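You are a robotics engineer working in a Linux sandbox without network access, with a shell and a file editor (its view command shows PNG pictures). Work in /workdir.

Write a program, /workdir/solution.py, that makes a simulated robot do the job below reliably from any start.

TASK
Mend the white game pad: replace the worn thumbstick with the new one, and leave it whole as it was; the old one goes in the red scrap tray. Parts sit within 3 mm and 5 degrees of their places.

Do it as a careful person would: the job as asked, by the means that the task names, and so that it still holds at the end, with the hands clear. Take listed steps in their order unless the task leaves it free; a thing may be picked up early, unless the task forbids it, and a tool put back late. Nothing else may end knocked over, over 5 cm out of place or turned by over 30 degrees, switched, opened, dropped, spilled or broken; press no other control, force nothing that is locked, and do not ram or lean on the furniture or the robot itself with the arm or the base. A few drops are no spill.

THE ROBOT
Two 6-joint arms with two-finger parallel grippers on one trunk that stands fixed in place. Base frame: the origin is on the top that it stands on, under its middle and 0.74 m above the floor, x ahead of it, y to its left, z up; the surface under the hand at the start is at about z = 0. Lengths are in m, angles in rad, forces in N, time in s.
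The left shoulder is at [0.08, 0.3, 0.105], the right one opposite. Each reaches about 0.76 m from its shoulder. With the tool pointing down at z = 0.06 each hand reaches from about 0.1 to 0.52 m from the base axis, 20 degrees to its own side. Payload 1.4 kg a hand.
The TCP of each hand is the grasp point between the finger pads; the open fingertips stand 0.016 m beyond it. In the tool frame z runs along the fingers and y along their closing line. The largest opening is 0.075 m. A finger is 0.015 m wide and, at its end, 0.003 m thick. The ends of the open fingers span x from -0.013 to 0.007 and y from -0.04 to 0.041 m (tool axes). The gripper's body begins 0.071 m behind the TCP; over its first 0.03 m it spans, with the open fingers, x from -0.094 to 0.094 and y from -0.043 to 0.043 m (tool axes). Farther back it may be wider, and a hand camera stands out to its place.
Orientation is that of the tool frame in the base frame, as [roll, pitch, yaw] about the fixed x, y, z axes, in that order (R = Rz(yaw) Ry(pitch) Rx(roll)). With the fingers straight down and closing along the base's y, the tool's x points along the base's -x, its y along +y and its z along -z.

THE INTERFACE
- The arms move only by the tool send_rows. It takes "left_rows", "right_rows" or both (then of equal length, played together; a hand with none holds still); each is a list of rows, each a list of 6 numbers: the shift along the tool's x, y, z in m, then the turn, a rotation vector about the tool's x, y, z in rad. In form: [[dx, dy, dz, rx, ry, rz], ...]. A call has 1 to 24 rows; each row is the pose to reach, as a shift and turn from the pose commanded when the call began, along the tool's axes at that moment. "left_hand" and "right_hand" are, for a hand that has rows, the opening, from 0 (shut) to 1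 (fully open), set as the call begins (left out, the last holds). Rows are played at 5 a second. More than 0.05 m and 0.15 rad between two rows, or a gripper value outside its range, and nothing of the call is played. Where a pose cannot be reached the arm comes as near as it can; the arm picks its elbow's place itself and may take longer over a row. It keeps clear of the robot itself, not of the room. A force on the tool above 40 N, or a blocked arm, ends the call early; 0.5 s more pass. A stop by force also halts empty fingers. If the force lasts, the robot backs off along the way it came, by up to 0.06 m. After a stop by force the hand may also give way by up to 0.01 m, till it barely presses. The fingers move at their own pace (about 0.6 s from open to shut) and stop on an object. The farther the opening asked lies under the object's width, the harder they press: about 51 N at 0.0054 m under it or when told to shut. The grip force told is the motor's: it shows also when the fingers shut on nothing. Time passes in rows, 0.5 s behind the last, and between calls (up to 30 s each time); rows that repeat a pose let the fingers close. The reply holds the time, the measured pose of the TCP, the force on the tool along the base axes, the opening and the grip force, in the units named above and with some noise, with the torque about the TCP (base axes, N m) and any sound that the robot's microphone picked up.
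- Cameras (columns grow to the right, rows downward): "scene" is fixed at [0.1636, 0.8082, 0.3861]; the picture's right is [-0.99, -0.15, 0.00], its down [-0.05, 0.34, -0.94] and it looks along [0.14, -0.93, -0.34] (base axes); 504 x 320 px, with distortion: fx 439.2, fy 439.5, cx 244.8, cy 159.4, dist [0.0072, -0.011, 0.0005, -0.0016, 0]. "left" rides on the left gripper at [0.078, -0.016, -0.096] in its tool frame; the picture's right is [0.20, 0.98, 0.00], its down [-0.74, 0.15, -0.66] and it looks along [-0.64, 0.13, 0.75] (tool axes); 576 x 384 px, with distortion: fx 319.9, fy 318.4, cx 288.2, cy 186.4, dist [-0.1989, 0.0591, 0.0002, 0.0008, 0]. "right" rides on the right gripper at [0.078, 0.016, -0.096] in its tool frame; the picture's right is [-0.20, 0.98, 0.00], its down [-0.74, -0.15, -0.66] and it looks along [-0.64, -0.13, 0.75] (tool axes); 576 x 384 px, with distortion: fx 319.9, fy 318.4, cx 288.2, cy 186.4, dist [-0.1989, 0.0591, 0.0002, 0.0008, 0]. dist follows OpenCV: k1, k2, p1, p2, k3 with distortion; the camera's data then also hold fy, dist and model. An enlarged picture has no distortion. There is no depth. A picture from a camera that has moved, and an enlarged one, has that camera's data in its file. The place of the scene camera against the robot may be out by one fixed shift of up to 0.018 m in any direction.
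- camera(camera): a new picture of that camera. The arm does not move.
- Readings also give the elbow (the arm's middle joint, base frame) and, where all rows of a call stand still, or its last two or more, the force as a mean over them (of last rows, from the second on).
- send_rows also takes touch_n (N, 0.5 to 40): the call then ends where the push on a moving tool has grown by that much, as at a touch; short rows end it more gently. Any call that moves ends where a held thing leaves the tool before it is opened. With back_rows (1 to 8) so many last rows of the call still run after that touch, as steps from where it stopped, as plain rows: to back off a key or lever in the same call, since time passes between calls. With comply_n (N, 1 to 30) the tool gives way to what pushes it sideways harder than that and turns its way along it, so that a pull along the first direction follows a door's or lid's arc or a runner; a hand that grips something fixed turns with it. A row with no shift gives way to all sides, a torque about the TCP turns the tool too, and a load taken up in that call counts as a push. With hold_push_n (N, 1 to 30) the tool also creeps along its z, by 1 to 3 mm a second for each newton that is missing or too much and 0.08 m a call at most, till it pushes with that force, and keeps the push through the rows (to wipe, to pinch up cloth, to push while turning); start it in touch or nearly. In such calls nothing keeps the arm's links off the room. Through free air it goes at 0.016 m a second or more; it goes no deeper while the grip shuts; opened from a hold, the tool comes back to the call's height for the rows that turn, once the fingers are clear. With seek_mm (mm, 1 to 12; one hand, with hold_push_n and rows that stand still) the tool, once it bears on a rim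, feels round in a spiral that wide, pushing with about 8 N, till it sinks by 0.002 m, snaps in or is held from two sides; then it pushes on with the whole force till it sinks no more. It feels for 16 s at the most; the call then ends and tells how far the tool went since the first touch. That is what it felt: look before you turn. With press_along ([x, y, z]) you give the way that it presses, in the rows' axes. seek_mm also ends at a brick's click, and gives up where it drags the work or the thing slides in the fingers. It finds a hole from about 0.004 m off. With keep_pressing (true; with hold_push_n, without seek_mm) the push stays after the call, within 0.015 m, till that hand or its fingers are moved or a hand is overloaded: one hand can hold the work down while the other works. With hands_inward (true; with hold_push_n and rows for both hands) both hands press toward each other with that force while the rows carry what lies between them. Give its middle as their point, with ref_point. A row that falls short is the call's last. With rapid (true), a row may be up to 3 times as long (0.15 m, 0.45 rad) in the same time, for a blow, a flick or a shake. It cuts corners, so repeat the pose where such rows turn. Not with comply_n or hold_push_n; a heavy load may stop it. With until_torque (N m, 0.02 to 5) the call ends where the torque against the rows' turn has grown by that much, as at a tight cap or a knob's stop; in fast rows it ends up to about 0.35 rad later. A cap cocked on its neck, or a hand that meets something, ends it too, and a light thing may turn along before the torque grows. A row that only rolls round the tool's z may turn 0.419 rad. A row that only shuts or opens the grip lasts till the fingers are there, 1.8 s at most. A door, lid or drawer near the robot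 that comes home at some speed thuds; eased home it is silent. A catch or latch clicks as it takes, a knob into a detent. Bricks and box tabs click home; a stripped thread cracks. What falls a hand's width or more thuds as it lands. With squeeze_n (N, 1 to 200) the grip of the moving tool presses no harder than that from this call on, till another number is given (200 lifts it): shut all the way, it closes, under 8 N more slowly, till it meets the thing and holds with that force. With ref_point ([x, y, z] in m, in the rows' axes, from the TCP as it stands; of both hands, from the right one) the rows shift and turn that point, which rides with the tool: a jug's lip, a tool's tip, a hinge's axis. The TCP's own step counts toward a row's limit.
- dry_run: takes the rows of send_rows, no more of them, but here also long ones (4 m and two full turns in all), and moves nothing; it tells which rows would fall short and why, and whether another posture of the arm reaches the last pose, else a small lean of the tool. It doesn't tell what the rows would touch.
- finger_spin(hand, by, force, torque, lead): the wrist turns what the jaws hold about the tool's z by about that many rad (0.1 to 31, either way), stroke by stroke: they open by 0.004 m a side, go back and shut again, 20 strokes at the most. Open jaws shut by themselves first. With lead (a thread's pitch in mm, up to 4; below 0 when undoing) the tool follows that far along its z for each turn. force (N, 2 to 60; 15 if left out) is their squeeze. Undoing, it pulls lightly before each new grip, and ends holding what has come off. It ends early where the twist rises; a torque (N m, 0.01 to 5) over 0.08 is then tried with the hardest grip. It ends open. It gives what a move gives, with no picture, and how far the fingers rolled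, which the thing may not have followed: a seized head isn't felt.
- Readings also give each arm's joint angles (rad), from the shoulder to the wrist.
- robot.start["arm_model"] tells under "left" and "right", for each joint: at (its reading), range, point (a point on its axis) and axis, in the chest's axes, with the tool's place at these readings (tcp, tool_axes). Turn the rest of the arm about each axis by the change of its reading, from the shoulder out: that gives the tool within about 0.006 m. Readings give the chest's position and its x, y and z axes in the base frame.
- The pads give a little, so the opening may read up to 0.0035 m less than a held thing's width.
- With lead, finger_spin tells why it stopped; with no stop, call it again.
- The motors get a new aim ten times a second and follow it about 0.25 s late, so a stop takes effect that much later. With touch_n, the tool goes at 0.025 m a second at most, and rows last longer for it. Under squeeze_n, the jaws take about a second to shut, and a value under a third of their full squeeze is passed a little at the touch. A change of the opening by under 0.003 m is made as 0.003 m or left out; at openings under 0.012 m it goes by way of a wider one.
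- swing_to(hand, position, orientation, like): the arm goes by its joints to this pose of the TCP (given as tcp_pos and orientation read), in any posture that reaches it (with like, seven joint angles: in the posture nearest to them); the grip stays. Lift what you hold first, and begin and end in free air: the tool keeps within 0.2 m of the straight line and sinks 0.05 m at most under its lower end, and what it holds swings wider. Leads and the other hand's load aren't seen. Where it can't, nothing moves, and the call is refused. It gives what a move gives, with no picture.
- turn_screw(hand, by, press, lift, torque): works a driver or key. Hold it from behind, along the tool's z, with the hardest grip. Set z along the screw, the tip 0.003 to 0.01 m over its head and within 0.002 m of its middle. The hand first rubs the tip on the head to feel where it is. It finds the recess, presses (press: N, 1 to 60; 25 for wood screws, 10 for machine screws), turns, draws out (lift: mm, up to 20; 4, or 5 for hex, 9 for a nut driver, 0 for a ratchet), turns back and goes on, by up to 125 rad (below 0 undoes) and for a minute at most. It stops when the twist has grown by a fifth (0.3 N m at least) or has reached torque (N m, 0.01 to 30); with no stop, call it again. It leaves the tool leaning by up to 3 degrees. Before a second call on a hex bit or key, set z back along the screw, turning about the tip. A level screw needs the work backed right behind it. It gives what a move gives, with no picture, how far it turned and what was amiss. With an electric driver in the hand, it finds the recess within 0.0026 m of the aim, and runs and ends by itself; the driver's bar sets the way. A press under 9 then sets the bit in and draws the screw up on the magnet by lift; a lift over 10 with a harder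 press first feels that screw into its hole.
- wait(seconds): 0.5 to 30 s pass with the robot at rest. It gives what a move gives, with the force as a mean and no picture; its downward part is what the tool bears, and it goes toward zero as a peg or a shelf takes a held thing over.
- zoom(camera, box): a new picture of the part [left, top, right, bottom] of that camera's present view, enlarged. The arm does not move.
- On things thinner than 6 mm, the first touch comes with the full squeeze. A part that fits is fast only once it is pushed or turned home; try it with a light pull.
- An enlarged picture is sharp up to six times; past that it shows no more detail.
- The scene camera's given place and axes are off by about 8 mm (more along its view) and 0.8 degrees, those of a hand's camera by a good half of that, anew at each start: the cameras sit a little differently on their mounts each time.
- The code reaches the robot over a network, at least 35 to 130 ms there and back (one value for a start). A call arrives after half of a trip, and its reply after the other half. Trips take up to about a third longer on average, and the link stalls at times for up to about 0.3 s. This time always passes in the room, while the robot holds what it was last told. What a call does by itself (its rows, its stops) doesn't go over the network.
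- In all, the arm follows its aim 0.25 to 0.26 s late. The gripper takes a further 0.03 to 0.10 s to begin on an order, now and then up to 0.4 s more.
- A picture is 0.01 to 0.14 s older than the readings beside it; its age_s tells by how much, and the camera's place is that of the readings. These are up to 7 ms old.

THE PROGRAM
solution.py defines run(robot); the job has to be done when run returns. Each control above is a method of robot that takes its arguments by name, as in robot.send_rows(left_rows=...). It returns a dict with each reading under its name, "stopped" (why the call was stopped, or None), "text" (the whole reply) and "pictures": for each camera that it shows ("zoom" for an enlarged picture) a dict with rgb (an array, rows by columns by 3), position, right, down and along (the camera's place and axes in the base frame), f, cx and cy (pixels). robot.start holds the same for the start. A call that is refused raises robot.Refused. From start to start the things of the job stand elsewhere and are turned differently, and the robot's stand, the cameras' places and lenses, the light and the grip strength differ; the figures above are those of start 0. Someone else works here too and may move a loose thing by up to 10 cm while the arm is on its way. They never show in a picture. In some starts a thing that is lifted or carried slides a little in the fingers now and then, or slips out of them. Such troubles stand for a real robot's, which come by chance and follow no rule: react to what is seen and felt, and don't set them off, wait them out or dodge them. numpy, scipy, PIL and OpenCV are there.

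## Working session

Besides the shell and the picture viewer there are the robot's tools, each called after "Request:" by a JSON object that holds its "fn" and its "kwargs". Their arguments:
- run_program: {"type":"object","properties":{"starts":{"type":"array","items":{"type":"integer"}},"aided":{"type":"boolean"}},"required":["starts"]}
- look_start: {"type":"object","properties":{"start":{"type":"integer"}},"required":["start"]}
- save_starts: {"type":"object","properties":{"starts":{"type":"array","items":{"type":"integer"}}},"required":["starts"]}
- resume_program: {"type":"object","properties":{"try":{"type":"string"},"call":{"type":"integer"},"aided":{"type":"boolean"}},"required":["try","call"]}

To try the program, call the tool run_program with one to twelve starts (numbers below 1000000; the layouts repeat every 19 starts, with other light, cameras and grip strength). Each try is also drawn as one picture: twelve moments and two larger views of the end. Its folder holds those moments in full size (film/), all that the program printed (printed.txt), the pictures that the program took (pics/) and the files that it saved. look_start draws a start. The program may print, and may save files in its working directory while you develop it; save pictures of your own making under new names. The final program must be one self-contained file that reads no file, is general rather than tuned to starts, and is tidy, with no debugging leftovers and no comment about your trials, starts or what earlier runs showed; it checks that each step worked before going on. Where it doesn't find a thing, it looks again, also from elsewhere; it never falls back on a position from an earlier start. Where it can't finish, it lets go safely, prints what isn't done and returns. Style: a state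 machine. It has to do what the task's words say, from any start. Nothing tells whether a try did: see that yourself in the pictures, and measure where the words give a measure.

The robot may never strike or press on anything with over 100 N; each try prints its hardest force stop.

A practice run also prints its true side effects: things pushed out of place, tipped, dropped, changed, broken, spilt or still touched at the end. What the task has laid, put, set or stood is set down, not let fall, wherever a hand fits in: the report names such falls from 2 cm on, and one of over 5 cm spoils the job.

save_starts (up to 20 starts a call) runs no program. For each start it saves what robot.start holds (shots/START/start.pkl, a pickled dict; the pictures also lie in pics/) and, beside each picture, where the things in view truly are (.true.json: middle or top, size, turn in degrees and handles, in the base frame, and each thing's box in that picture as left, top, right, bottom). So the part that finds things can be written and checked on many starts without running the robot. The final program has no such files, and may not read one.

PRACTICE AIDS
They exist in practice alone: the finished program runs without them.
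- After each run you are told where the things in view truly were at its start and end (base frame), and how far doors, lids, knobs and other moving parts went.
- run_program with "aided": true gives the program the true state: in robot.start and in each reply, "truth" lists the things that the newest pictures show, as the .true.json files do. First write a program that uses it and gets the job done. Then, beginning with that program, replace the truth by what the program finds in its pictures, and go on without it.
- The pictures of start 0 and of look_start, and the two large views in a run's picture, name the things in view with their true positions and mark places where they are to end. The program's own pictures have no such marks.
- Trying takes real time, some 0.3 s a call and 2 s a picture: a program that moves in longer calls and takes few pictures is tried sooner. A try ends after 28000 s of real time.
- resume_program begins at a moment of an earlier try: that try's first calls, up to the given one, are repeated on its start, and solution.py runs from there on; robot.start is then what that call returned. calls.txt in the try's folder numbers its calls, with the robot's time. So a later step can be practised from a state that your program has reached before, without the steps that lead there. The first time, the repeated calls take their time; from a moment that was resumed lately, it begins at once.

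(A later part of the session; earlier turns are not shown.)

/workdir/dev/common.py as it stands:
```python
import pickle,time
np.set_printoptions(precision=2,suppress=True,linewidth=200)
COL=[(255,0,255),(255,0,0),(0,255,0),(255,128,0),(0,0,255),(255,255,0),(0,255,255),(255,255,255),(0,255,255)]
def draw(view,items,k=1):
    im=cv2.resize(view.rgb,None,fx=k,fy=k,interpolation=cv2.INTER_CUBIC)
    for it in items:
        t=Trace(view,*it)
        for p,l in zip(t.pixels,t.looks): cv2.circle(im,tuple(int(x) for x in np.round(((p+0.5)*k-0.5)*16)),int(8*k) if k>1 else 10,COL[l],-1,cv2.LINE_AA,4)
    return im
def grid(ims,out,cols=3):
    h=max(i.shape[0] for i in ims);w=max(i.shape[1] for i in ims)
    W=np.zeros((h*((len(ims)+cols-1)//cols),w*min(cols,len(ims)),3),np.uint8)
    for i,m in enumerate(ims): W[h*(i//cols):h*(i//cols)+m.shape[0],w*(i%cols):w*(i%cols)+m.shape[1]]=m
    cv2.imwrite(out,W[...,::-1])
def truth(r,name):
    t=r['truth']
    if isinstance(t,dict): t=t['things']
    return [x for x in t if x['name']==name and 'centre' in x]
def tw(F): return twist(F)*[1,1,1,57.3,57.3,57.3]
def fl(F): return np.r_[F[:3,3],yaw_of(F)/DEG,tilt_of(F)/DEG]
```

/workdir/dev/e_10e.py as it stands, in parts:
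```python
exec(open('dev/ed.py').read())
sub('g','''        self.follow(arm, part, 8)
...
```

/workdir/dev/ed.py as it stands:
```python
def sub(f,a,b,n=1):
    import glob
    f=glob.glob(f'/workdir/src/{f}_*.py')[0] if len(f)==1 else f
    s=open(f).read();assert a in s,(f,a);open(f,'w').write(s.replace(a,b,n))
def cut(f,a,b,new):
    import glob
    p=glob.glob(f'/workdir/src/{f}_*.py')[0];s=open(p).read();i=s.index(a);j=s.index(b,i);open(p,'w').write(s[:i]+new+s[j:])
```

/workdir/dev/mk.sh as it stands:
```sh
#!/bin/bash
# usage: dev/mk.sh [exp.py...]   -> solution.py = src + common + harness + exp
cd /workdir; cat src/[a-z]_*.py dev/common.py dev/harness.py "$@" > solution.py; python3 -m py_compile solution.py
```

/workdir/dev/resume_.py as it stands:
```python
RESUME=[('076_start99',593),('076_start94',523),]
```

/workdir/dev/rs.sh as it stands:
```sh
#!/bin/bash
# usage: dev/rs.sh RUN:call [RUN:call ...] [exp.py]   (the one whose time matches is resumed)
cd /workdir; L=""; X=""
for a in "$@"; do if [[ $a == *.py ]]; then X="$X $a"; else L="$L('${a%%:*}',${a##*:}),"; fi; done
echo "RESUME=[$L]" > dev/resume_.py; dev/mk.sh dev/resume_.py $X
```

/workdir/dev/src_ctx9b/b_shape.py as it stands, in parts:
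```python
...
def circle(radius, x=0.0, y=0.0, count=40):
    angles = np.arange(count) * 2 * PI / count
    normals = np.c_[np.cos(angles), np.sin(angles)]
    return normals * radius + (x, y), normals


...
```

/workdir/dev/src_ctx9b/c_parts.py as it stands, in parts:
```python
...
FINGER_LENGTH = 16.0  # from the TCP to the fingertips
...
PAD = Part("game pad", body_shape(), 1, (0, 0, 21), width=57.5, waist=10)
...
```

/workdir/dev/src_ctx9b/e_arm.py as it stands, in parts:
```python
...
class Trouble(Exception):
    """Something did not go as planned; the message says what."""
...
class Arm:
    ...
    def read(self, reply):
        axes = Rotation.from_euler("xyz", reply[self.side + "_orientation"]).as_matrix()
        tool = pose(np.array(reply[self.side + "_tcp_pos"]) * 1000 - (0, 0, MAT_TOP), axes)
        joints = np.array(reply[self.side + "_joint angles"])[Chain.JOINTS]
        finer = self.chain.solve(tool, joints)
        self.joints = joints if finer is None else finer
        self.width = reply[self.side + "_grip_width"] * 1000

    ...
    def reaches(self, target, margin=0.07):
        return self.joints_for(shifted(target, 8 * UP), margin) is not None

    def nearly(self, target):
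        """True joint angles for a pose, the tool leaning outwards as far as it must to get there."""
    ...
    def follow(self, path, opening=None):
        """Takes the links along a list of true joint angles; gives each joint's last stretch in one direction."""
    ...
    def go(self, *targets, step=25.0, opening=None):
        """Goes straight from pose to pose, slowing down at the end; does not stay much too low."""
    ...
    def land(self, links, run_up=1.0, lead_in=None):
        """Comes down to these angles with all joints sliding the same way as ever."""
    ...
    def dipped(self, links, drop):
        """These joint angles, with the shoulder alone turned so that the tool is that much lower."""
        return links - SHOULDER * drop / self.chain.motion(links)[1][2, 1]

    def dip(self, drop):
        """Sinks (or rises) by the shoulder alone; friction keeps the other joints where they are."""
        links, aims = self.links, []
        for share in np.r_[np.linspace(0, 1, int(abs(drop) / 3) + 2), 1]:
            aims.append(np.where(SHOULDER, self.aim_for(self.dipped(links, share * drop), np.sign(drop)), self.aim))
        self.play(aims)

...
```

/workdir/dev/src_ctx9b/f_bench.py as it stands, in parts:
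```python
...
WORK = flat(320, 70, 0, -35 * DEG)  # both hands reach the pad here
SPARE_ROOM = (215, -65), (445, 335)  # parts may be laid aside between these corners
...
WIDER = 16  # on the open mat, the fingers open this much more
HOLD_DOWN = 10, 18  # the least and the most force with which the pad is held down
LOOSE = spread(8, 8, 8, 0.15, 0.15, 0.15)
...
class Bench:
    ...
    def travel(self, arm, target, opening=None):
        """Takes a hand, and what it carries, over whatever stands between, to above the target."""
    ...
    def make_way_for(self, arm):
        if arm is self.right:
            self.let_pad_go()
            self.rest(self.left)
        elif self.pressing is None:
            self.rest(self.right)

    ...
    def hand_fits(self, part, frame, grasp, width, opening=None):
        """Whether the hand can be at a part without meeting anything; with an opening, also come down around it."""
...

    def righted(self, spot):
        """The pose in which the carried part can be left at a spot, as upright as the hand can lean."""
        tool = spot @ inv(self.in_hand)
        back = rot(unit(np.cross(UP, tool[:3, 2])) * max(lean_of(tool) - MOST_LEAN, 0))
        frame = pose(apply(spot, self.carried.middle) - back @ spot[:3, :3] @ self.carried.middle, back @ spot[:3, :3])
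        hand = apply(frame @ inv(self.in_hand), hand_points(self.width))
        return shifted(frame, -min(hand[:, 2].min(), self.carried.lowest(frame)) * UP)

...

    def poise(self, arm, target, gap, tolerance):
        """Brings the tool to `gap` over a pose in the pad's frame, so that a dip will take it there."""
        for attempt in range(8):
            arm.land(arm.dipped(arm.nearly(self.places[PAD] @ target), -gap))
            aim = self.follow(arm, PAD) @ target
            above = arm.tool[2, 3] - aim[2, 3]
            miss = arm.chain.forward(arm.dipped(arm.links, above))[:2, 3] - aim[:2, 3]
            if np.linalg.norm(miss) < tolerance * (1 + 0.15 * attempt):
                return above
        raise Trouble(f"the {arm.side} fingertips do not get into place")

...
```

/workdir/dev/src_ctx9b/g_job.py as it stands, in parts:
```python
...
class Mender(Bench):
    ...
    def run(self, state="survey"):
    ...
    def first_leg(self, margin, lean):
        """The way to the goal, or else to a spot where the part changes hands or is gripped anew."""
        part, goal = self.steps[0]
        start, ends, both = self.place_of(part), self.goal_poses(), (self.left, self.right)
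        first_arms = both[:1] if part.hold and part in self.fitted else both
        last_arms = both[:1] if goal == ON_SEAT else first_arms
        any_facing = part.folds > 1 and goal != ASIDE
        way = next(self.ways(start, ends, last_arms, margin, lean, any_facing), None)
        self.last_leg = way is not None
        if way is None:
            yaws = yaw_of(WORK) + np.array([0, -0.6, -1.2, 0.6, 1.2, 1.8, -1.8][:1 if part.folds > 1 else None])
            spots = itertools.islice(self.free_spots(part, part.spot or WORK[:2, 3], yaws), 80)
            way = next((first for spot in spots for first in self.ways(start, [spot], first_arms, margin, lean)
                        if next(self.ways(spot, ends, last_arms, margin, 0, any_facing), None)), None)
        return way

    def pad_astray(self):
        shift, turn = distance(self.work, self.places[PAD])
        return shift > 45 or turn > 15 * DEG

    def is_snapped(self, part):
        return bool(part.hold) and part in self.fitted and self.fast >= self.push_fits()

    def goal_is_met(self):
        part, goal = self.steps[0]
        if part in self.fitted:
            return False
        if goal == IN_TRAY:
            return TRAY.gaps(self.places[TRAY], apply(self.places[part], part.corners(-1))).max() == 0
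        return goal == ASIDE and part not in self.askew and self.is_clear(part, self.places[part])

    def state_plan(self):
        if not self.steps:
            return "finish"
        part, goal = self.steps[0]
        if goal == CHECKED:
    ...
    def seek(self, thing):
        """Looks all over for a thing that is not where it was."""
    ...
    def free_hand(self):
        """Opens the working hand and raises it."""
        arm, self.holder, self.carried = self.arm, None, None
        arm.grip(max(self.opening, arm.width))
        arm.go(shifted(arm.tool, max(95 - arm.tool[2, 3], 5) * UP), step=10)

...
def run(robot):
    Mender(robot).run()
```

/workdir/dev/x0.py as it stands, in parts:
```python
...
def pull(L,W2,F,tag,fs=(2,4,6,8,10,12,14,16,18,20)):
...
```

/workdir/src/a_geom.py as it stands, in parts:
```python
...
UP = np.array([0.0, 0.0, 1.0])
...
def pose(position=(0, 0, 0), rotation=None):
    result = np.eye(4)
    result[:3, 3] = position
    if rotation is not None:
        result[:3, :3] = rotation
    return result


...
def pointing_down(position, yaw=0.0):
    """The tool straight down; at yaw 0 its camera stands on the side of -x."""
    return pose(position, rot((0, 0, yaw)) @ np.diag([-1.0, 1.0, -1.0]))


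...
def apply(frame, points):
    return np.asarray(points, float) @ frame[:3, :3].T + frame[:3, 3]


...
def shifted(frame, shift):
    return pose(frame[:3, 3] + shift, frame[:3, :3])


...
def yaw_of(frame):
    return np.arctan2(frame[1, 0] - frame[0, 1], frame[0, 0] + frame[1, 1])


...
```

View /workdir/dev/m.png

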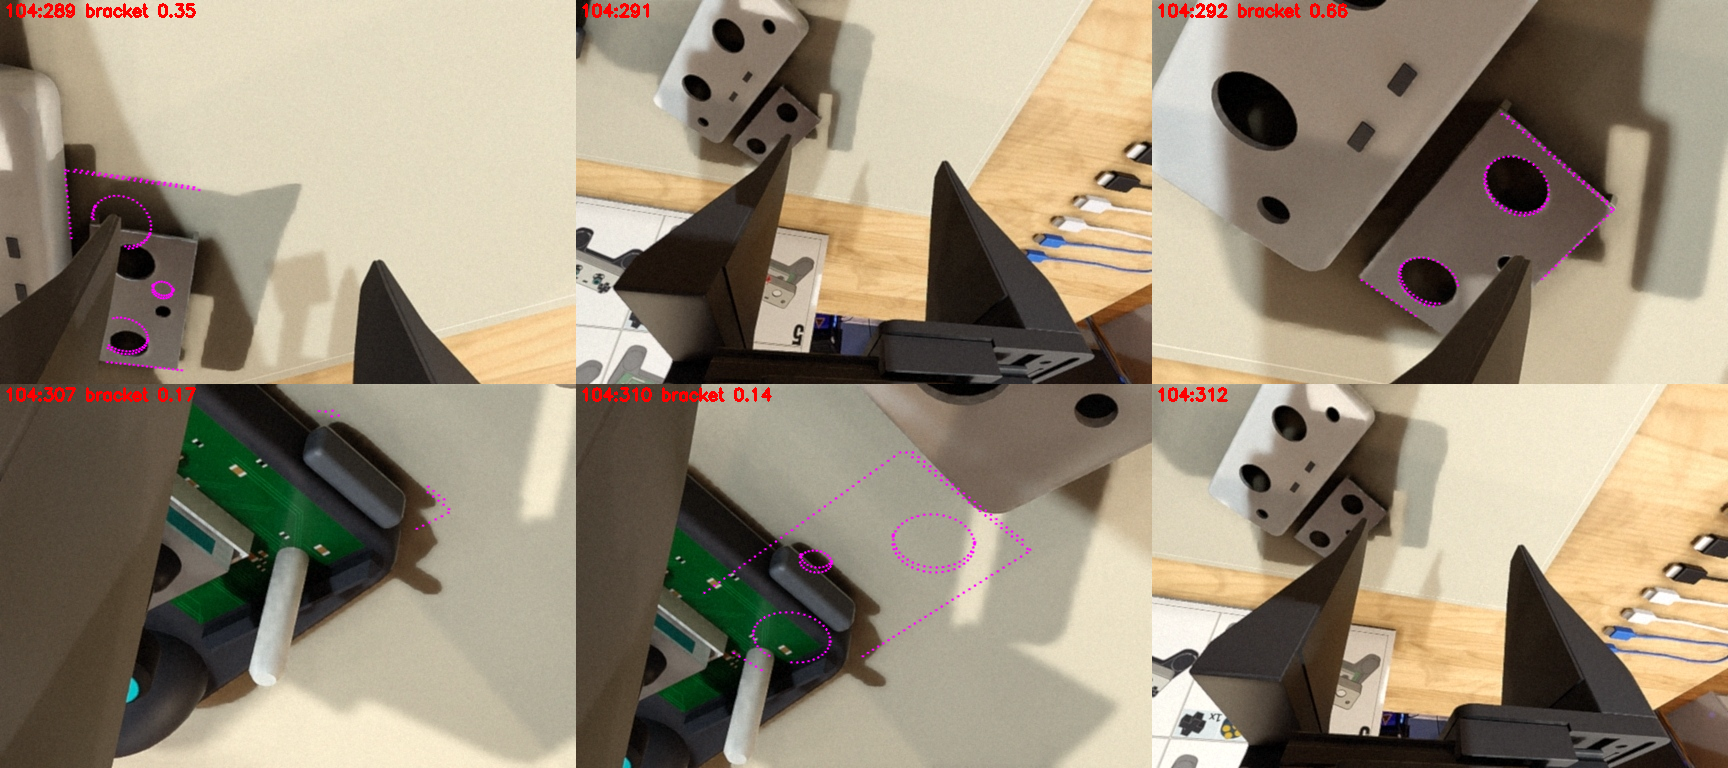

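```bash
cd /workdir && cat > dev/e_10f.py <<'EOF'
exec(open('dev/ed.py').read())
sub('f','''    def righted(self, spot):''','''    def drag_for(self, part):
        """The best (arm, tool in the part's frame, shift) to draw a long part aside by a stick hole, or None."""
        frame, (low, high) = self.places[part], np.array(SPARE_ROOM)

        def room_at(point):
            gaps = [thing.gaps(place, [point])[0] for thing, place in self.places.items() if thing is not part]
            return min(*gaps, *(point[:2] - low + 40), *(high - point[:2] + 40))

        pulls = [(np.r_[place, part.high[2] - 5 + FINGER_LENGTH], np.r_[shift, 0])
                 for place in STICK_PLACES for shift in circle(DRAG, count=12)[0]]
        pulls.sort(key=lambda pull: -room_at(apply(frame, pull[0]) + 1.5 * pull[1]))
        yaws = yaw_of(WORK) - yaw_of(frame) + np.array([0, 0.8, -0.8, 1.6, -1.6])
        for (point, shift), yaw, arm in itertools.product(pulls[:8], yaws, (self.left, self.right)):
            tip = pointing_down(point, yaw) @ pose((1.5, 0, 0))
            if self.hand_fits(part, frame, tip, 0) and all(arm.reaches(shifted(frame @ tip, s)) for s in (0, shift)):
                return arm, tip, shift
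        return None

    def righted(self, spot):''')
sub('f','''HOLD_DOWN = 10''','''DRAG = 30  # a hemmed-in part is drawn this far along the mat
HOLD_DOWN = 10''')
sub('f','''    def poise(self, arm, target, gap, tolerance):
        """Brings the tool to `gap` over a pose in the pad's frame, so that a dip will take it there."""
        for attempt in range(8):
            arm.land(arm.dipped(arm.nearly(self.places[PAD] @ target), -gap))
            aim = self.follow(arm, PAD) @ target
''','''    def poise(self, arm, target, gap, tolerance, thing=PAD):
        """Brings the tool to `gap` over a pose in a thing's frame, so that a dip will take it there."""
        for attempt in range(8):
            arm.land(arm.dipped(arm.nearly(self.places[thing] @ target), -gap))
            aim = self.follow(arm, thing) @ target
''')
sub('g','''        if way is None:
            raise Trouble(f"the fingers cannot get at the {self.part.name}")
        self.arm, self.grasp, self.width, self.opening = way
        self.target = None
        return "find"
''','''        if way is None:
            return "drag"
        self.arm, self.grasp, self.width, self.opening = way
        self.target = None
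        return "find"

    def state_drag(self):
        """The shut fingertips draw a part that they cannot get around into the open."""
        part = self.part
        way = part.long and part not in self.askew and self.drag_for(part)
        if not way:
            raise Trouble(f"the fingers cannot get at the {part.name}")
        (arm, tip, shift), self.opening = way, part.opening
        self.arm = arm
        self.make_way_for(arm)
        self.travel(arm, self.places[part] @ tip, opening=0)
        self.follow(arm, part, 12, 0.08)
        arm.go(shifted(self.places[part] @ tip, 22 * UP), step=12)
        arm.dip(self.poise(arm, tip, 9, 1.5, part) + 1)
        arm.go(shifted(self.places[part] @ tip, shift - 2 * UP), step=5)
        arm.dip(-12)
        self.free_hand()
        self.seek(part)
        self.troubles += 1  # so as not to drag it about for ever
        return "plan"
''')
EOF
python3 dev/e_10f.py; awk 'length>120{print FILENAME": "FNR}' src/*.py; cat > dev/x_br.py <<'EOF'
def main(m,state):
    m.steps=m.steps[:1]
    Mender.state_finish=lambda s:None
    m.run(state)
EOF
dev/rs.sh 078_start104:292 dev/x_br.py
```

```text
(no output)
```

Request:
{"fn": "resume_program", "kwargs": {"try": "078_start104", "call": 292}}

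```text
start 104: the program ran to its end; ended at 680 s after 69 calls; force stops 0; side effects: none; picture: runs/079_start104/film.png
truly, at the start (base frame, m): game pad body middle [0.405, 0.182, 0.029], turned -75.0 degrees; thumbstick middle [0.427, 0.161, 0.041], turned -75.0 degrees; stick bracket middle [0.425, 0.187, 0.029], turned -75.0 degrees; face plate middle [0.427, 0.188, 0.033], turned -75.0 degrees; direction cross middle [0.423, 0.239, 0.051], turned -75.0 degrees; button disc middle [0.449, 0.141, 0.052], turned -75.0 degrees; worn thumbstick middle [0.414, 0.211, 0.041], turned -75.0 degrees; red scrap tray middle [0.355, -0.14, 0.019], turned -90.0 degrees; beige work mat middle [0.355, 0.115, 0.003], turned -90.0 degrees; black video plug middle [0.399, 0.6, 0.006], turned 180.0 degrees; black video plug middle [0.361, 0.6, 0.006], turned -180.0 degrees; white usb plug middle [0.436, 0.6, 0.006], turned -180.0 degrees; yellow network plug middle [0.324, 0.598, 0.007], turned 180.0 degrees; white usb plug middle [0.474, 0.6, 0.006], turned 180.0 degrees; game pad leaflet middle [0.668, 0.087, 0.133], turned -91.0 degrees; yellow network plug middle [0.286, 0.598, 0.007], turned -180.0 degrees
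truly, at the end (base frame, m): game pad body middle [0.306, 0.056, 0.029], turned -33.0 degrees; thumbstick middle [0.293, 0.084, 0.041], turned -33.0 degrees; thumbstick middle [0.337, 0.055, 0.041], turned -33.0 degrees; stick bracket middle [0.317, 0.073, 0.029], turned -33.0 degrees; face plate middle [0.361, 0.194, 0.019], turned -34.0 degrees; direction cross middle [0.249, 0.186, 0.011], turned -33.0 degrees; button disc middle [0.268, 0.247, 0.011], turned -33.0 degrees; worn thumbstick middle [0.355, -0.14, 0.031], turned 0.0 degrees; red scrap tray top [0.355, -0.14, 0.01], turned -90.0 degrees; beige work mat middle [0.355, 0.115, 0.003], turned -90.0 degrees; red scrap tray middle [0.355, -0.14, 0.019], turned -90.0 degrees; game pad leaflet middle [0.668, 0.087, 0.133], turned -91.0 degrees
Done: stick bracket onto its seat
```

```bash
cd /workdir && python3 dev/lg.py 079_start104 0 2000 -v | grep -v "^strain\|PORE" | cut -c1-130 | head -60
```

```text
079_start104
resumed ('078_start104', 292)
[292] PLAN ('stick bracket', 'onto its seat') t=509 real=412
[292] PLAN_PINCH t=509
pinch left part [417. 221.7 0. -36.2 0.] grasp [0. -2.7 16.7] lean 0 0 43 74
[292] DRAG t=509
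#294 l bracket 0.79 len 53 d [2.8 4.1 6.4 0.5 -1.1 -0.2]
land [0.2 -1. -0.6 -0.1 0. -0.1] lead [-12. 24. 13. -21. -19. -19.]
#297 l bracket 0.85 len 38 d [0.6 0.5 2. -0.1 0.1 0.1]
land [-0.1 0.7 -1.7 -0.1 -0.2 0.1] lead [-11. 26. 13. -21. -18. -18.]
#299 l bracket 0.83 len 41 d [-0. -0.1 0.1 -0. 0.1 -0.1]
from z 29.6
dip 11.6 z 20.8 [0.2 -0.8 5.4]
from z 19.4
dip -12 z 29.2 [-0.8 0. -3.7]
grip (58,) w 57.6
#308 l bracket 0.19 len 64 d [-3.4 -7.7 7.8 0.1 -0.4 9.7]
#309 l bracket 0.11 len 43 d [11.7 -2.4 -10. 1.1 -1.3 -1.4]
#310 l bracket 0.10 len 73 d [-13. 6.5 7.1 -0.1 0.4 9.7]
#313 l bracket 0.67 len 72 d [4.7 -0.3 -4.5 -0. 0.4 -5.5]
[313] PLAN ('stick bracket', 'onto its seat') t=585 real=525
way left [425. 239. 0. -44. 0.] -> [320. 73. 19. -34. 0.] True
[313] FIND t=585
#315 l bracket 0.76 len 100 d [-1.5 3.6 5.4 0.5 -1.2 0.2]
[315] GRASP t=607
land [-0.5 -0.4 -2.5 0. 0.1 -0.1] lead [-12. 26. 18. -26. -19. -19.]
#317 l bracket 0.64 len 100 d [0.4 0. 1.5 -0.5 0.6 -0.]
land [0. -0.1 -1. -0.2 0.1 -0.2] lead [-13. 27. 19. -27. -20. -21.]
#319 l bracket 0.74 len 100 d [0.6 0. -0.1 -0. 0.2 0.]
grip (0, 45) w 42.9
[321] CARRY t=619
INHAND bracket 0.69 [0.2 0.1 -0.4 0.4 -0.2 0.2]
#325 l pad 0.66 len 47 d [-8.6 -0.5 1.5 -0.1 0.1 -1.]
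#326 l pad 0.66 len 47 d [-0.1 0.3 0.1 -0.1 0.1 -0.]
[326] FIT t=625
land [0.9 0.2 2.6 -0. 0.3 0.2] lead [-13. 25. 16. -25. -20. -20.]
land [-0.4 0.1 1.1 0.2 -0.1 0.] lead [-12. 25. 14. -23. -19. -19.]
land [-0.9 -0.2 -0.2 -0.1 -0.3 -0.1] lead [-13. 26. 14. -21. -20. -20.]
land [1.2 -0.3 2.4 0.1 0.7 0.] lead [-13. 22. 14. -23. -19. -20.]
land [-0.4 0.6 -1.7 -0. -0.3 0.1] lead [-12. 24. 15. -23. -19. -19.]
land [-1.1 -0.1 -0.6 0.2 -0.3 0.1] lead [-12. 24. 16. -22. -18. -17.]
land [-0.8 0.9 0.3 -0.1 -0.1 0.1] lead [-11. 23. 16. -22. -19. -16.]
land [0.4 -0. 0.4 0.1 -0.2 0.2] lead [-11. 25. 13. -19. -19. -14.]
INHAND bracket 0.67 [-0.4 0. 0.7 -0. 0.5 -0.1]
#336 l pad 0.76 len 43 d [0. -0.6 -0.7 -0.1 0. 0.2]
MEASURE [0.1 0.4 34.2 -0.1 -0.7 -0.5]
land [0.1 -0.3 -0.7 -0.3 0.1 -0.1] lead [-12. 25. 15. -21. -21. -16.]
INHAND bracket 0.67 [-0. -0. 0.1 -0.1 0.1 -0.]
#339 l pad 0.75 len 44 d [0.1 -0.1 0.2 0. 0. -0.1]
MEASURE [0.6 -0.2 33.9 0. -0.8 0.2]
from z 70.3
dip 17.3 z 52.8 [-1.2 -0.4 2.5]
INHAND bracket 0.76 [0.4 -0. -0. -0.2 0.4 0.1]
#342 l pad 0.73 len 46 d [-0.4 -0.2 0.3 0. -0. 0.]
MEASURE [-1.6 0.5 16.1 -0.3 2.8 0.2]
land [0.2 0.5 -1.1 -0. -0.1 -0.2] lead [-12. 26. 15. -22. -21. -17.]
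land [-0.1 0.2 -0.7 0.2 -0.1 0.1] lead [-11. 27. 15. -22. -19. -15.]
INHAND bracket 0.68 [0. 0. -0. -0. -0. 0.]
#346 l pad 0.70 len 45 d [0.7 -0.1 0.3 0. -0.2 0.]
MEASURE [0.8 0.1 11.6 -0.3 -0.9 -0.1]
```

```bash
cd /workdir && ls -la . src dev | head -150 && wc -l src/*.py && cat dev/mk.sh
```

```text
.:
total 152
drwxr-xr-x   9 agent agent   4096 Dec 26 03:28 .
drwxr-xr-x  22 root  root    4096 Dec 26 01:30 ..
drwxr-xr-x   2 agent agent   4096 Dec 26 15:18 __pycache__
drwxr-xr-x  11 agent agent   4096 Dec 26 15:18 dev
drwxr-xr-x   2 agent agent   4096 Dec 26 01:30 pics
drwxr-xr-x 186 agent agent   4096 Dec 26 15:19 runs
drwxr-xr-x  21 agent agent   4096 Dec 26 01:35 shots
-rw-r--r--   1 agent agent 114244 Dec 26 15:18 solution.py
drwxr-xr-x   2 agent agent   4096 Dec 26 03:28 src
drwxr-xr-x   3 agent agent   4096 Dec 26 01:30 start0

dev:
total 15064
drwxr-xr-x 11 agent agent    4096 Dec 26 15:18 .
drwxr-xr-x  9 agent agent    4096 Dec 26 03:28 ..
-rw-r--r--  1 agent agent    1195 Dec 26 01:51 P1.pkl
-rw-r--r--  1 agent agent    3670 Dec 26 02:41 P2.pkl
-rw-r--r--  1 agent agent    3168 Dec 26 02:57 P3.pkl
-rw-r--r--  1 agent agent     994 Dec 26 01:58 PF.pkl
-rw-r--r--  1 agent agent     716 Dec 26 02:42 Pcur.py
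-rw-r--r--  1 agent agent    4893 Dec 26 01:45 base.py
-rw-r--r--  1 agent agent    1066 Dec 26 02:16 common.py
-rw-r--r--  1 agent agent     520 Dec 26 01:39 e1.py
-rw-r--r--  1 agent agent     954 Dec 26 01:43 e2.py
-rw-r--r--  1 agent agent    1006 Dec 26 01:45 e3.py
-rw-r--r--  1 agent agent     582 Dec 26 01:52 e4.py
-rw-r--r--  1 agent agent     930 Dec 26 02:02 e5.py
-rw-r--r--  1 agent agent    1237 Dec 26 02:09 e6.py
-rw-r--r--  1 agent agent    4825 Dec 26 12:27 e_10a.py
-rw-r--r--  1 agent agent     526 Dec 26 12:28 e_10b.py
-rw-r--r--  1 agent agent    3485 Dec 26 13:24 e_10c.py
-rw-r--r--  1 agent agent     526 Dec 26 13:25 e_10d.py
-rw-r--r--  1 agent agent     921 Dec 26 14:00 e_10e.py
-rw-r--r--  1 agent agent    3275 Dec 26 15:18 e_10f.py
-rw-r--r--  1 agent agent    2570 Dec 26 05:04 e_5a.py
-rw-r--r--  1 agent agent   15941 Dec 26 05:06 e_5b.py
-rw-r--r--  1 agent agent   17214 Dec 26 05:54 e_5c.py
-rw-r--r--  1 agent agent   17157 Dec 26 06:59 e_6a.py
-rw-r--r--  1 agent agent   18543 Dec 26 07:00 e_6b.py
-rw-r--r--  1 agent agent    5533 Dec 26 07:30 e_6c.py
-rw-r--r--  1 agent agent    3733 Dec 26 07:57 e_7a.py
-rw-r--r--  1 agent agent    3055 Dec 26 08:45 e_7b.py
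-rw-r--r--  1 agent agent     732 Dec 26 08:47 e_8a.py
-rw-r--r--  1 agent agent    4338 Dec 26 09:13 e_8b.py
-rw-r--r--  1 agent agent     345 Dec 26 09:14 e_8c.py
-rw-r--r--  1 agent agent    2531 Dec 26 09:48 e_8d.py
-rw-r--r--  1 agent agent     909 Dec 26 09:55 e_8e.py
-rw-r--r--  1 agent agent    4779 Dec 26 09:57 e_8f.py
-rw-r--r--  1 agent agent     503 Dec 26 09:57 e_8g.py
-rw-r--r--  1 agent agent    1891 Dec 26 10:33 e_9a.py
-rw-r--r--  1 agent agent    2078 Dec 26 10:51 e_9b.py
-rw-r--r--  1 agent agent    3262 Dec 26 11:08 e_9c.py
-rw-r--r--  1 agent agent     339 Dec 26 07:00 ed.py
-rw-r--r--  1 agent agent    6809 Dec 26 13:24 harness.py
-rw-r--r--  1 agent agent  100038 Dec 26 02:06 id2.pkl
-rw-r--r--  1 agent agent   56850 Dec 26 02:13 id3.pkl
-rw-r--r--  1 agent agent     550 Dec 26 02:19 layouts.py
-rw-r--r--  1 agent agent    1431 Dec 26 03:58 lg.py
-rw-r--r--  1 agent agent    3660 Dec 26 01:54 lib.py
-rw-r--r--  1 agent agent    3870 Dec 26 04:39 lib2.py
-rw-r--r--  1 agent agent 1927527 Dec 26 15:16 m.png
-rw-r--r--  1 agent agent  551028 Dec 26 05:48 m2.png
-rwxr-xr-x  1 agent agent     206 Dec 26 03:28 mk.sh
-rw-r--r--  1 agent agent    2063 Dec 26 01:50 model0.py
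-rw-r--r--  1 agent agent    1963 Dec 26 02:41 model1.py
-rw-r--r--  1 agent agent    4510 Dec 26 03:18 model2.py
-rw-r--r--  1 agent agent     818 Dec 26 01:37 mont.py
-rw-r--r--  1 agent agent     954 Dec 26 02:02 plot.py
-rw-r--r--  1 agent agent     638 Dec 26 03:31 rec.py
-rw-r--r--  1 agent agent     741 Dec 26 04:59 rec2.py
-rw-r--r--  1 agent agent      31 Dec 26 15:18 resume_.py
-rwxr-xr-x  1 agent agent     294 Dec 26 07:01 rs.sh
-rw-r--r--  1 agent agent 2287229 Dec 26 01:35 scenes0.png
-rw-r--r--  1 agent agent 2519924 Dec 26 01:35 scenes1.png
drwxr-xr-x  2 agent agent    4096 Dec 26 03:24 src_ctx2
drwxr-xr-x  2 agent agent    4096 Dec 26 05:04 src_ctx4
drwxr-xr-x  2 agent agent    4096 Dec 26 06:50 src_ctx5
drwxr-xr-x  2 agent agent    4096 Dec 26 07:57 src_ctx6a
drwxr-xr-x  2 agent agent    4096 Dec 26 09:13 src_ctx7a
drwxr-xr-x  2 agent agent    4096 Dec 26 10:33 src_ctx8a
drwxr-xr-x  2 agent agent    4096 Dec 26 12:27 src_ctx9
drwxr-xr-x  2 agent agent    4096 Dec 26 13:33 src_ctx9a
drwxr-xr-x  2 agent agent    4096 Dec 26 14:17 src_ctx9b
-rw-r--r--  1 agent agent     932 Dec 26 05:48 sum.py
-rw-r--r--  1 agent agent     799 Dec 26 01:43 t1.py
-rw-r--r--  1 agent agent     459 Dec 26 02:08 t10.py
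-rw-r--r--  1 agent agent     805 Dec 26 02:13 t11.py
-rw-r--r--  1 agent agent     407 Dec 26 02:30 t12.py
-rw-r--r--  1 agent agent     254 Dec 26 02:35 t13.py
-rw-r--r--  1 agent agent     737 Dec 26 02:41 t14.py
-rw-r--r--  1 agent agent     812 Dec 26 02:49 t15.py
-rw-r--r--  1 agent agent     480 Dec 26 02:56 t16.py
-rw-r--r--  1 agent agent     891 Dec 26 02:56 t17.py
-rw-r--r--  1 agent agent     952 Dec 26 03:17 t18.py
-rw-r--r--  1 agent agent     360 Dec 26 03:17 t19.py
-rw-r--r--  1 agent agent     671 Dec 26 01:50 t2.py
-rw-r--r--  1 agent agent     699 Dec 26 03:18 t20.py
-rw-r--r--  1 agent agent     947 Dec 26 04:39 t21.py
-rw-r--r--  1 agent agent     401 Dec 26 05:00 t22.py
-rw-r--r--  1 agent agent    1247 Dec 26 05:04 t23.py
-rw-r--r--  1 agent agent     425 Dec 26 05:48 t24.py
-rw-r--r--  1 agent agent     811 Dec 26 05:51 t25.py
-rw-r--r--  1 agent agent    1463 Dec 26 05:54 t26.py
-rw-r--r--  1 agent agent     825 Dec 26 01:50 t3.py
-rw-r--r--  1 agent agent    1192 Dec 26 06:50 t30.py
-rw-r--r--  1 agent agent    1844 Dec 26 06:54 t31.py
-rw-r--r--  1 agent agent     736 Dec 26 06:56 t32.py
-rw-r--r--  1 agent agent    1099 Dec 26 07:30 t33.py
-rw-r--r--  1 agent agent     940 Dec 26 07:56 t34.py
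-rw-r--r--  1 agent agent     454 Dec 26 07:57 t35.py
-rw-r--r--  1 agent agent    1128 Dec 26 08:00 t36.py
-rw-r--r--  1 agent agent     731 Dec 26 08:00 t37.py
-rw-r--r--  1 agent agent     837 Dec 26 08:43 t38.py
-rw-r--r--  1 agent agent    1344 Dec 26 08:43 t39.py
-rw-r--r--  1 agent agent    2321 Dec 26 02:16 t4.py
-rw-r--r--  1 agent agent     366 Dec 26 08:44 t40.py
-rw-r--r--  1 agent agent     862 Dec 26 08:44 t41.py
-rw-r--r--  1 agent agent     839 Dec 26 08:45 t42.py
-rw-r--r--  1 agent agent    1636 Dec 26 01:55 t5.py
-rw-r--r--  1 agent agent     527 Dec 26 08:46 t50.py
-rw-r--r--  1 agent agent     787 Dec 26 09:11 t51.py
-rw-r--r--  1 agent agent    2204 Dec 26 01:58 t6.py
-rw-r--r--  1 agent agent     735 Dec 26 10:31 t60.py
-rw-r--r--  1 agent agent     987 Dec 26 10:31 t61.py
-rw-r--r--  1 agent agent     713 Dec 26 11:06 t62.py
-rw-r--r--  1 agent agent     541 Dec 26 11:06 t63.py
-rw-r--r--  1 agent agent     386 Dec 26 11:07 t64.py
-rw-r--r--  1 agent agent     663 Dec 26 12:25 t65.py
-rw-r--r--  1 agent agent     399 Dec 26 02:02 t7.py
-rw-r--r--  1 agent agent     634 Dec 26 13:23 t70.py
-rw-r--r--  1 agent agent     963 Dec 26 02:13 t8.py
-rw-r--r--  1 agent agent     831 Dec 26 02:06 t9.py
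-rw-r--r--  1 agent agent     562 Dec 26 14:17 unused.py
-rw-r--r--  1 agent agent 7305012 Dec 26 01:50 views8.pkl
-rw-r--r--  1 agent agent    6062 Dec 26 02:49 x0.py
-rw-r--r--  1 agent agent     937 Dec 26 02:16 x1.py
-rw-r--r--  1 agent agent    1264 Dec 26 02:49 x10.py
-rw-r--r--  1 agent agent    1438 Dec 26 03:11 x11.py
-rw-r--r--  1 agent agent    1019 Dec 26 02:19 x2.py
-rw-r--r--  1 agent agent    1590 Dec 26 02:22 x3.py
-rw-r--r--  1 agent agent     786 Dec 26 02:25 x4.py
-rw-r--r--  1 agent agent    1170 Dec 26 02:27 x5.py
-rw-r--r--  1 agent agent     637 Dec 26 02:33 x6.py
-rw-r--r--  1 agent agent     724 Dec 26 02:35 x7.py
-rw-r--r--  1 agent agent     838 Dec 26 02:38 x8.py
-rw-r--r--  1 agent agent     854 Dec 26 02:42 x9.py
-rw-r--r--  1 agent agent      98 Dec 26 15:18 x_br.py
   115 src/a_geom.py
   157 src/b_shape.py
   225 src/c_parts.py
   190 src/d_view.py
   351 src/e_arm.py
   438 src/f_bench.py
   641 src/g_job.py
  2117 total
#!/bin/bash
# usage: dev/mk.sh [exp.py...]   -> solution.py = src + common + harness + exp
cd /workdir; cat src/[a-z]_*.py dev/common.py dev/harness.py "$@" > solution.py; python3 -m py_compile solution.py
```

```bash
cd /workdir && cat src/a_geom.py src/b_shape.py
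```

```text
"""Mends the game pad: takes it apart, swaps the worn thumbstick for the new one, and puts it together again.

Things are found by fitting edge models to the pictures of the hand cameras.  The left hand does the fine work; the
right one holds the pad down while a push fit is pulled off.  The state machine is `Mender`, at the end of the file.
"""
import functools
import itertools

import cv2
import numpy as np
from scipy.spatial import ConvexHull
from scipy.spatial.transform import Rotation

# --------------------------------------------------------------------------
# Geometry.  Lengths are in mm, angles in rad, poses are 4 x 4 matrices.
# --------------------------------------------------------------------------
PI = np.pi
DEG = PI / 180
UP = np.array([0.0, 0.0, 1.0])


def rot(vector):
    return cv2.Rodrigues(np.asarray(vector, float))[0]


def rotvec(matrix):
    return Rotation.from_matrix(matrix[:3, :3]).as_rotvec()


def pose(position=(0, 0, 0), rotation=None):
    result = np.eye(4)
    result[:3, 3] = position
    if rotation is not None:
        result[:3, :3] = rotation
    return result


def flat(x, y, z, yaw=0.0):
    return pose((x, y, z), rot((0, 0, yaw)))


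def pointing_down(position, yaw=0.0):
    """The tool straight down; at yaw 0 its camera stands on the side of -x."""
    return pose(position, rot((0, 0, yaw)) @ np.diag([-1.0, 1.0, -1.0]))


def inv(frame):
    return pose(-frame[:3, :3].T @ frame[:3, 3], frame[:3, :3].T)


def apply(frame, points):
    return np.asarray(points, float) @ frame[:3, :3].T + frame[:3, 3]


def twist(frame):
    return np.r_[frame[:3, 3], rotvec(frame)]


def from_twist(values):
    return pose(values[:3], rot(values[3:6]))


def shifted(frame, shift):
    return pose(frame[:3, 3] + shift, frame[:3, :3])


def unit(vectors):
    vectors = np.asarray(vectors, float)
    return vectors / np.maximum(np.linalg.norm(vectors, axis=-1, keepdims=True), 1e-9)


def wrap(angle, period=2 * PI):
    return (angle + period / 2) % period - period / 2


def yaw_of(frame):
    return np.arctan2(frame[1, 0] - frame[0, 1], frame[0, 0] + frame[1, 1])


def tilt_of(frame):
    return np.arccos(np.clip(frame[2, 2], -1, 1))


def lean_of(tool):
    return PI - tilt_of(tool)


def attitudes(most_turn, most_tilt, step):
    """Rotations about a step apart: turned about the upright, and then tilted, by up to so much."""
    turns = np.linspace(-most_turn, most_turn, 2 * int(most_turn / step + 0.5) + 1)
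    return [rot(tilt * np.array([np.cos(way), np.sin(way), 0])) @ rot(turn * UP)
            for tilt in np.linspace(0, most_tilt, int(most_tilt / step + 0.5) + 1)
            for way in np.linspace(0, 2 * PI, int(2 * PI * np.sin(tilt) / step) + 1, endpoint=False)
            for turn in turns]


def levelled(frame, z=0.0):
    return flat(frame[0, 3], frame[1, 3], z, yaw_of(frame))


def between(start, end, share):
    turn = rotvec(end[:3, :3] @ start[:3, :3].T)
    return pose(start[:3, 3] + share * (end[:3, 3] - start[:3, 3]), rot(share * turn) @ start[:3, :3])


def distance(start, end):
    """How far two poses are apart: (mm, rad)."""
    step = twist(inv(start) @ end)
    return np.linalg.norm(step[:3]), np.linalg.norm(step[3:])


def spread(*deviations):
    return np.diag(np.array(deviations, float) ** 2)


# --------------------------------------------------------------------------
# Edge models: outlines are lofted into solids whose contours can be drawn
# for any point of view.
# --------------------------------------------------------------------------
ANY, DARK, LIGHT, TEAL, YELLOW, BLUE, ORANGE, GREEN, RED = range(9)


def circle(radius, x=0.0, y=0.0, count=40):
    angles = np.arange(count) * 2 * PI / count
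    normals = np.c_[np.cos(angles), np.sin(angles)]
    return normals * radius + (x, y), normals


def polygon(corners, radii, step=1.5):
    """Points and outward normals of a counter-clockwise polygon with round corners."""
    corners = np.asarray(corners, float)
    arcs = []
    for i, radius in enumerate(np.broadcast_to(radii, len(corners))):
        before = unit(corners[i] - corners[i - 1])
        after = unit(corners[(i + 1) % len(corners)] - corners[i])
        turn = np.arctan2(before[0] * after[1] - before[1] * after[0], before @ after)
        count = int(abs(turn) / 0.25) + 2
        angles = np.arctan2(-before[0], before[1]) + np.linspace(0, turn, count)
        normals = np.c_[np.cos(angles), np.sin(angles)]
        first = corners[i] - before * radius * np.tan(abs(turn) / 2)
        arcs.append((first + np.sign(turn) * radius * (normals - normals[0]), normals))
    points, normals = [], []
    for (arc, arc_normals), (following, _) in zip(arcs, arcs[1:] + arcs[:1]):
        count = int(np.linalg.norm(following[0] - arc[-1]) / step + 0.37) + 2
        side = np.linspace(arc[-1], following[0], count)[1:-1]
        points += [arc, side]
        normals += [arc_normals, np.tile(arc_normals[-1], (len(side), 1))]
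    return np.vstack(points), np.vstack(normals)


def oblong(width, depth, radius=0.05, x=0.0, y=0.0, step=1.5):
    corners = np.array([(1, -1), (1, 1), (-1, 1), (-1, -1)]) * (width / 2, depth / 2)
    return polygon(corners + (x, y), radius, step)


def hole(outline):
    return outline[0][::-1], -outline[1][::-1]


def wall(low, high, top=0.0, bottom=0.0):
    """Profile (inset, height) of an upright wall with rounded ends."""
    quarter = np.linspace(0, PI / 2, 6)
    start = [(bottom * (1 - np.sin(a)), low + bottom * (1 - np.cos(a))) for a in quarter]
    end = [(top * (1 - np.cos(a)), high - top * (1 - np.sin(a))) for a in quarter]
    return (start if bottom else start[:1]) + (end if top else end[:1])


class Shape:
    """Candidate contour pieces of a rigid thing, and the blocks that hide what is behind."""

    # Columns of `edges`: middle, direction, both face normals, outward direction,
    # length, look as an outline, look as a crease (-1: none).
    def __init__(self):
        self.edges = np.zeros((0, 18))
        self.blocks = []

    def add(self, start, end, first, second, out, look, crease):
        start, end, first, second, out = (
            np.reshape(a, (-1, 3)) for a in np.broadcast_arrays(start, end, first, second, out))
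        length = np.linalg.norm(end - start, axis=1)
        rows = np.c_[(start + end) / 2, unit(end - start), first, second, unit(out), length,
                     np.full(len(start), look), np.full(len(start), crease)]
        self.edges = np.vstack([self.edges, rows[length > 0.25]])

    def loft(self, outline, profile, look, crease=-1, foot=True, solid=True):
        points, normals = outline
        profile = np.asarray(profile, float)
        grid = np.array([np.c_[points - normals * inset, np.full(len(points), z)]
                         for inset, z in profile])
        sides = unit(normals + np.roll(normals, -1, 0))
        slopes = unit(np.vstack([(-1, 0), np.diff(profile, axis=0), (1, 0)]))
        faces = np.array([np.c_[sides * rise, np.full(len(sides), run)] for run, rise in slopes])
        for j, ring in enumerate(grid):
            sharp = slopes[j] @ slopes[j + 1] < 0.85
            kind = (look if j == 0 and foot else crease if j else -1) if sharp else -1
            self.add(ring, np.roll(ring, -1, 0), faces[j], faces[j + 1],
                      faces[j] + faces[j + 1], look, kind)
            if j:
                previous = np.roll(faces[j], 1, 0)
                bent = np.sum(previous * faces[j], 1) < 0.99999
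                count = int(np.linalg.norm(profile[j] - profile[j - 1]) / 1.5 + 0.37) + 2
                line = np.linspace(grid[j - 1][bent], ring[bent], count)
                self.add(line[:-1], line[1:], previous[bent], faces[j][bent],
                          previous[bent] + faces[j][bent], look, -1)
        if solid:
            self.block(outline, profile[0, 1], profile[-1, 1], shrink=0.3 + 0.5 * profile[-1, 0])

    def paint(self, outline, z, look, frame=np.eye(4)):
        """An edge between two colours on a flat face."""
        points, normals = outline
        ring = apply(frame, np.c_[points, np.full(len(points), z)])
        out = np.c_[normals + np.roll(normals, -1, 0), np.zeros(len(points))] @ frame[:3, :3].T
        self.add(ring, np.roll(ring, -1, 0), frame[:3, 2], frame[:3, 2], out, look, look)

    def block(self, outline, low, high, holes=(), shrink=0.3):
        points = outline[0] - outline[1] * shrink
        corner, far = points.min(0) - 0.5, points.max(0) + 0.5
        mask = np.zeros(np.ceil((far - corner) * 5).astype(int)[::-1] + 1, np.uint8)
        for ring, value in [(points, 1)] + [(h[0] + h[1] * 0.3, 0) for h in holes]:
            cv2.fillPoly(mask, [np.round((ring - corner) * 5).astype(np.int32)], value)
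        self.blocks.append((np.eye(4), np.r_[corner, low + 0.15], np.r_[far, high - 0.15], mask))

    def placed(self, frame, hiding_only=False):
        result = Shape()
        if not hiding_only:
            result.edges = self.edges.copy()
            result.edges[:, :3] = apply(frame, self.edges[:, :3])
            for k in (3, 6, 9, 12):
                result.edges[:, k:k + 3] = self.edges[:, k:k + 3] @ frame[:3, :3].T
        result.blocks = [(b[0] @ inv(frame),) + b[1:] for b in self.blocks]
        return result

    def thinned(self, count):
        """The same shape with only about so many of its contour pieces."""
        result = Shape()
        total = np.cumsum(self.edges[:, 15])
        result.edges = self.edges[np.unique(np.searchsorted(total, np.linspace(0, total[-1], count)[1:-1]))]
        result.blocks = self.blocks
        return result

    def __add__(self, other):
        result = Shape()
        result.edges = np.vstack([self.edges, other.edges])
        result.blocks = self.blocks + other.blocks
        return result

    def hides(self, points, eye):
        """Which of the points cannot be seen from the eye."""
        hidden = np.zeros(len(points), bool)
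        for into, low, high, mask in self.blocks:
            start = apply(into, points)
            way = apply(into, eye) - start
            way[np.abs(way) < 1e-9] = 1e-9
            a, b = (low - start) / way, (high - start) / way
            enter, leave = np.minimum(a, b).max(1).clip(0), np.maximum(a, b).min(1).clip(None, 1)
            hit = np.flatnonzero((leave > enter) & ~hidden)
            along = np.linspace(enter[hit], leave[hit], 14)[..., None]
            cells = np.round((start[hit, :2] + along * way[hit, :2] - low[:2]) * 5).astype(int)
            hidden[hit] = mask[cells[..., 1], cells[..., 0]].any(0)
        return hidden

    def contour(self, eye):
        """Indices and looks of the pieces that show as edges from the eye."""
        ray = unit(eye - self.edges[:, :3])
        first, second = (np.sum(ray * self.edges[:, k:k + 3], 1) for k in (6, 9))
        outline = (first > 0) != (second > 0)
        crease = (np.minimum(first, second) > 0.06) & (self.edges[:, 17] >= 0)
        index = np.flatnonzero(outline | crease)
        index = index[~self.hides(self.edges[index, :3], eye)]
        return index, np.where(outline, self.edges[:, 16], self.edges[:, 17])[index].astype(int)
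```

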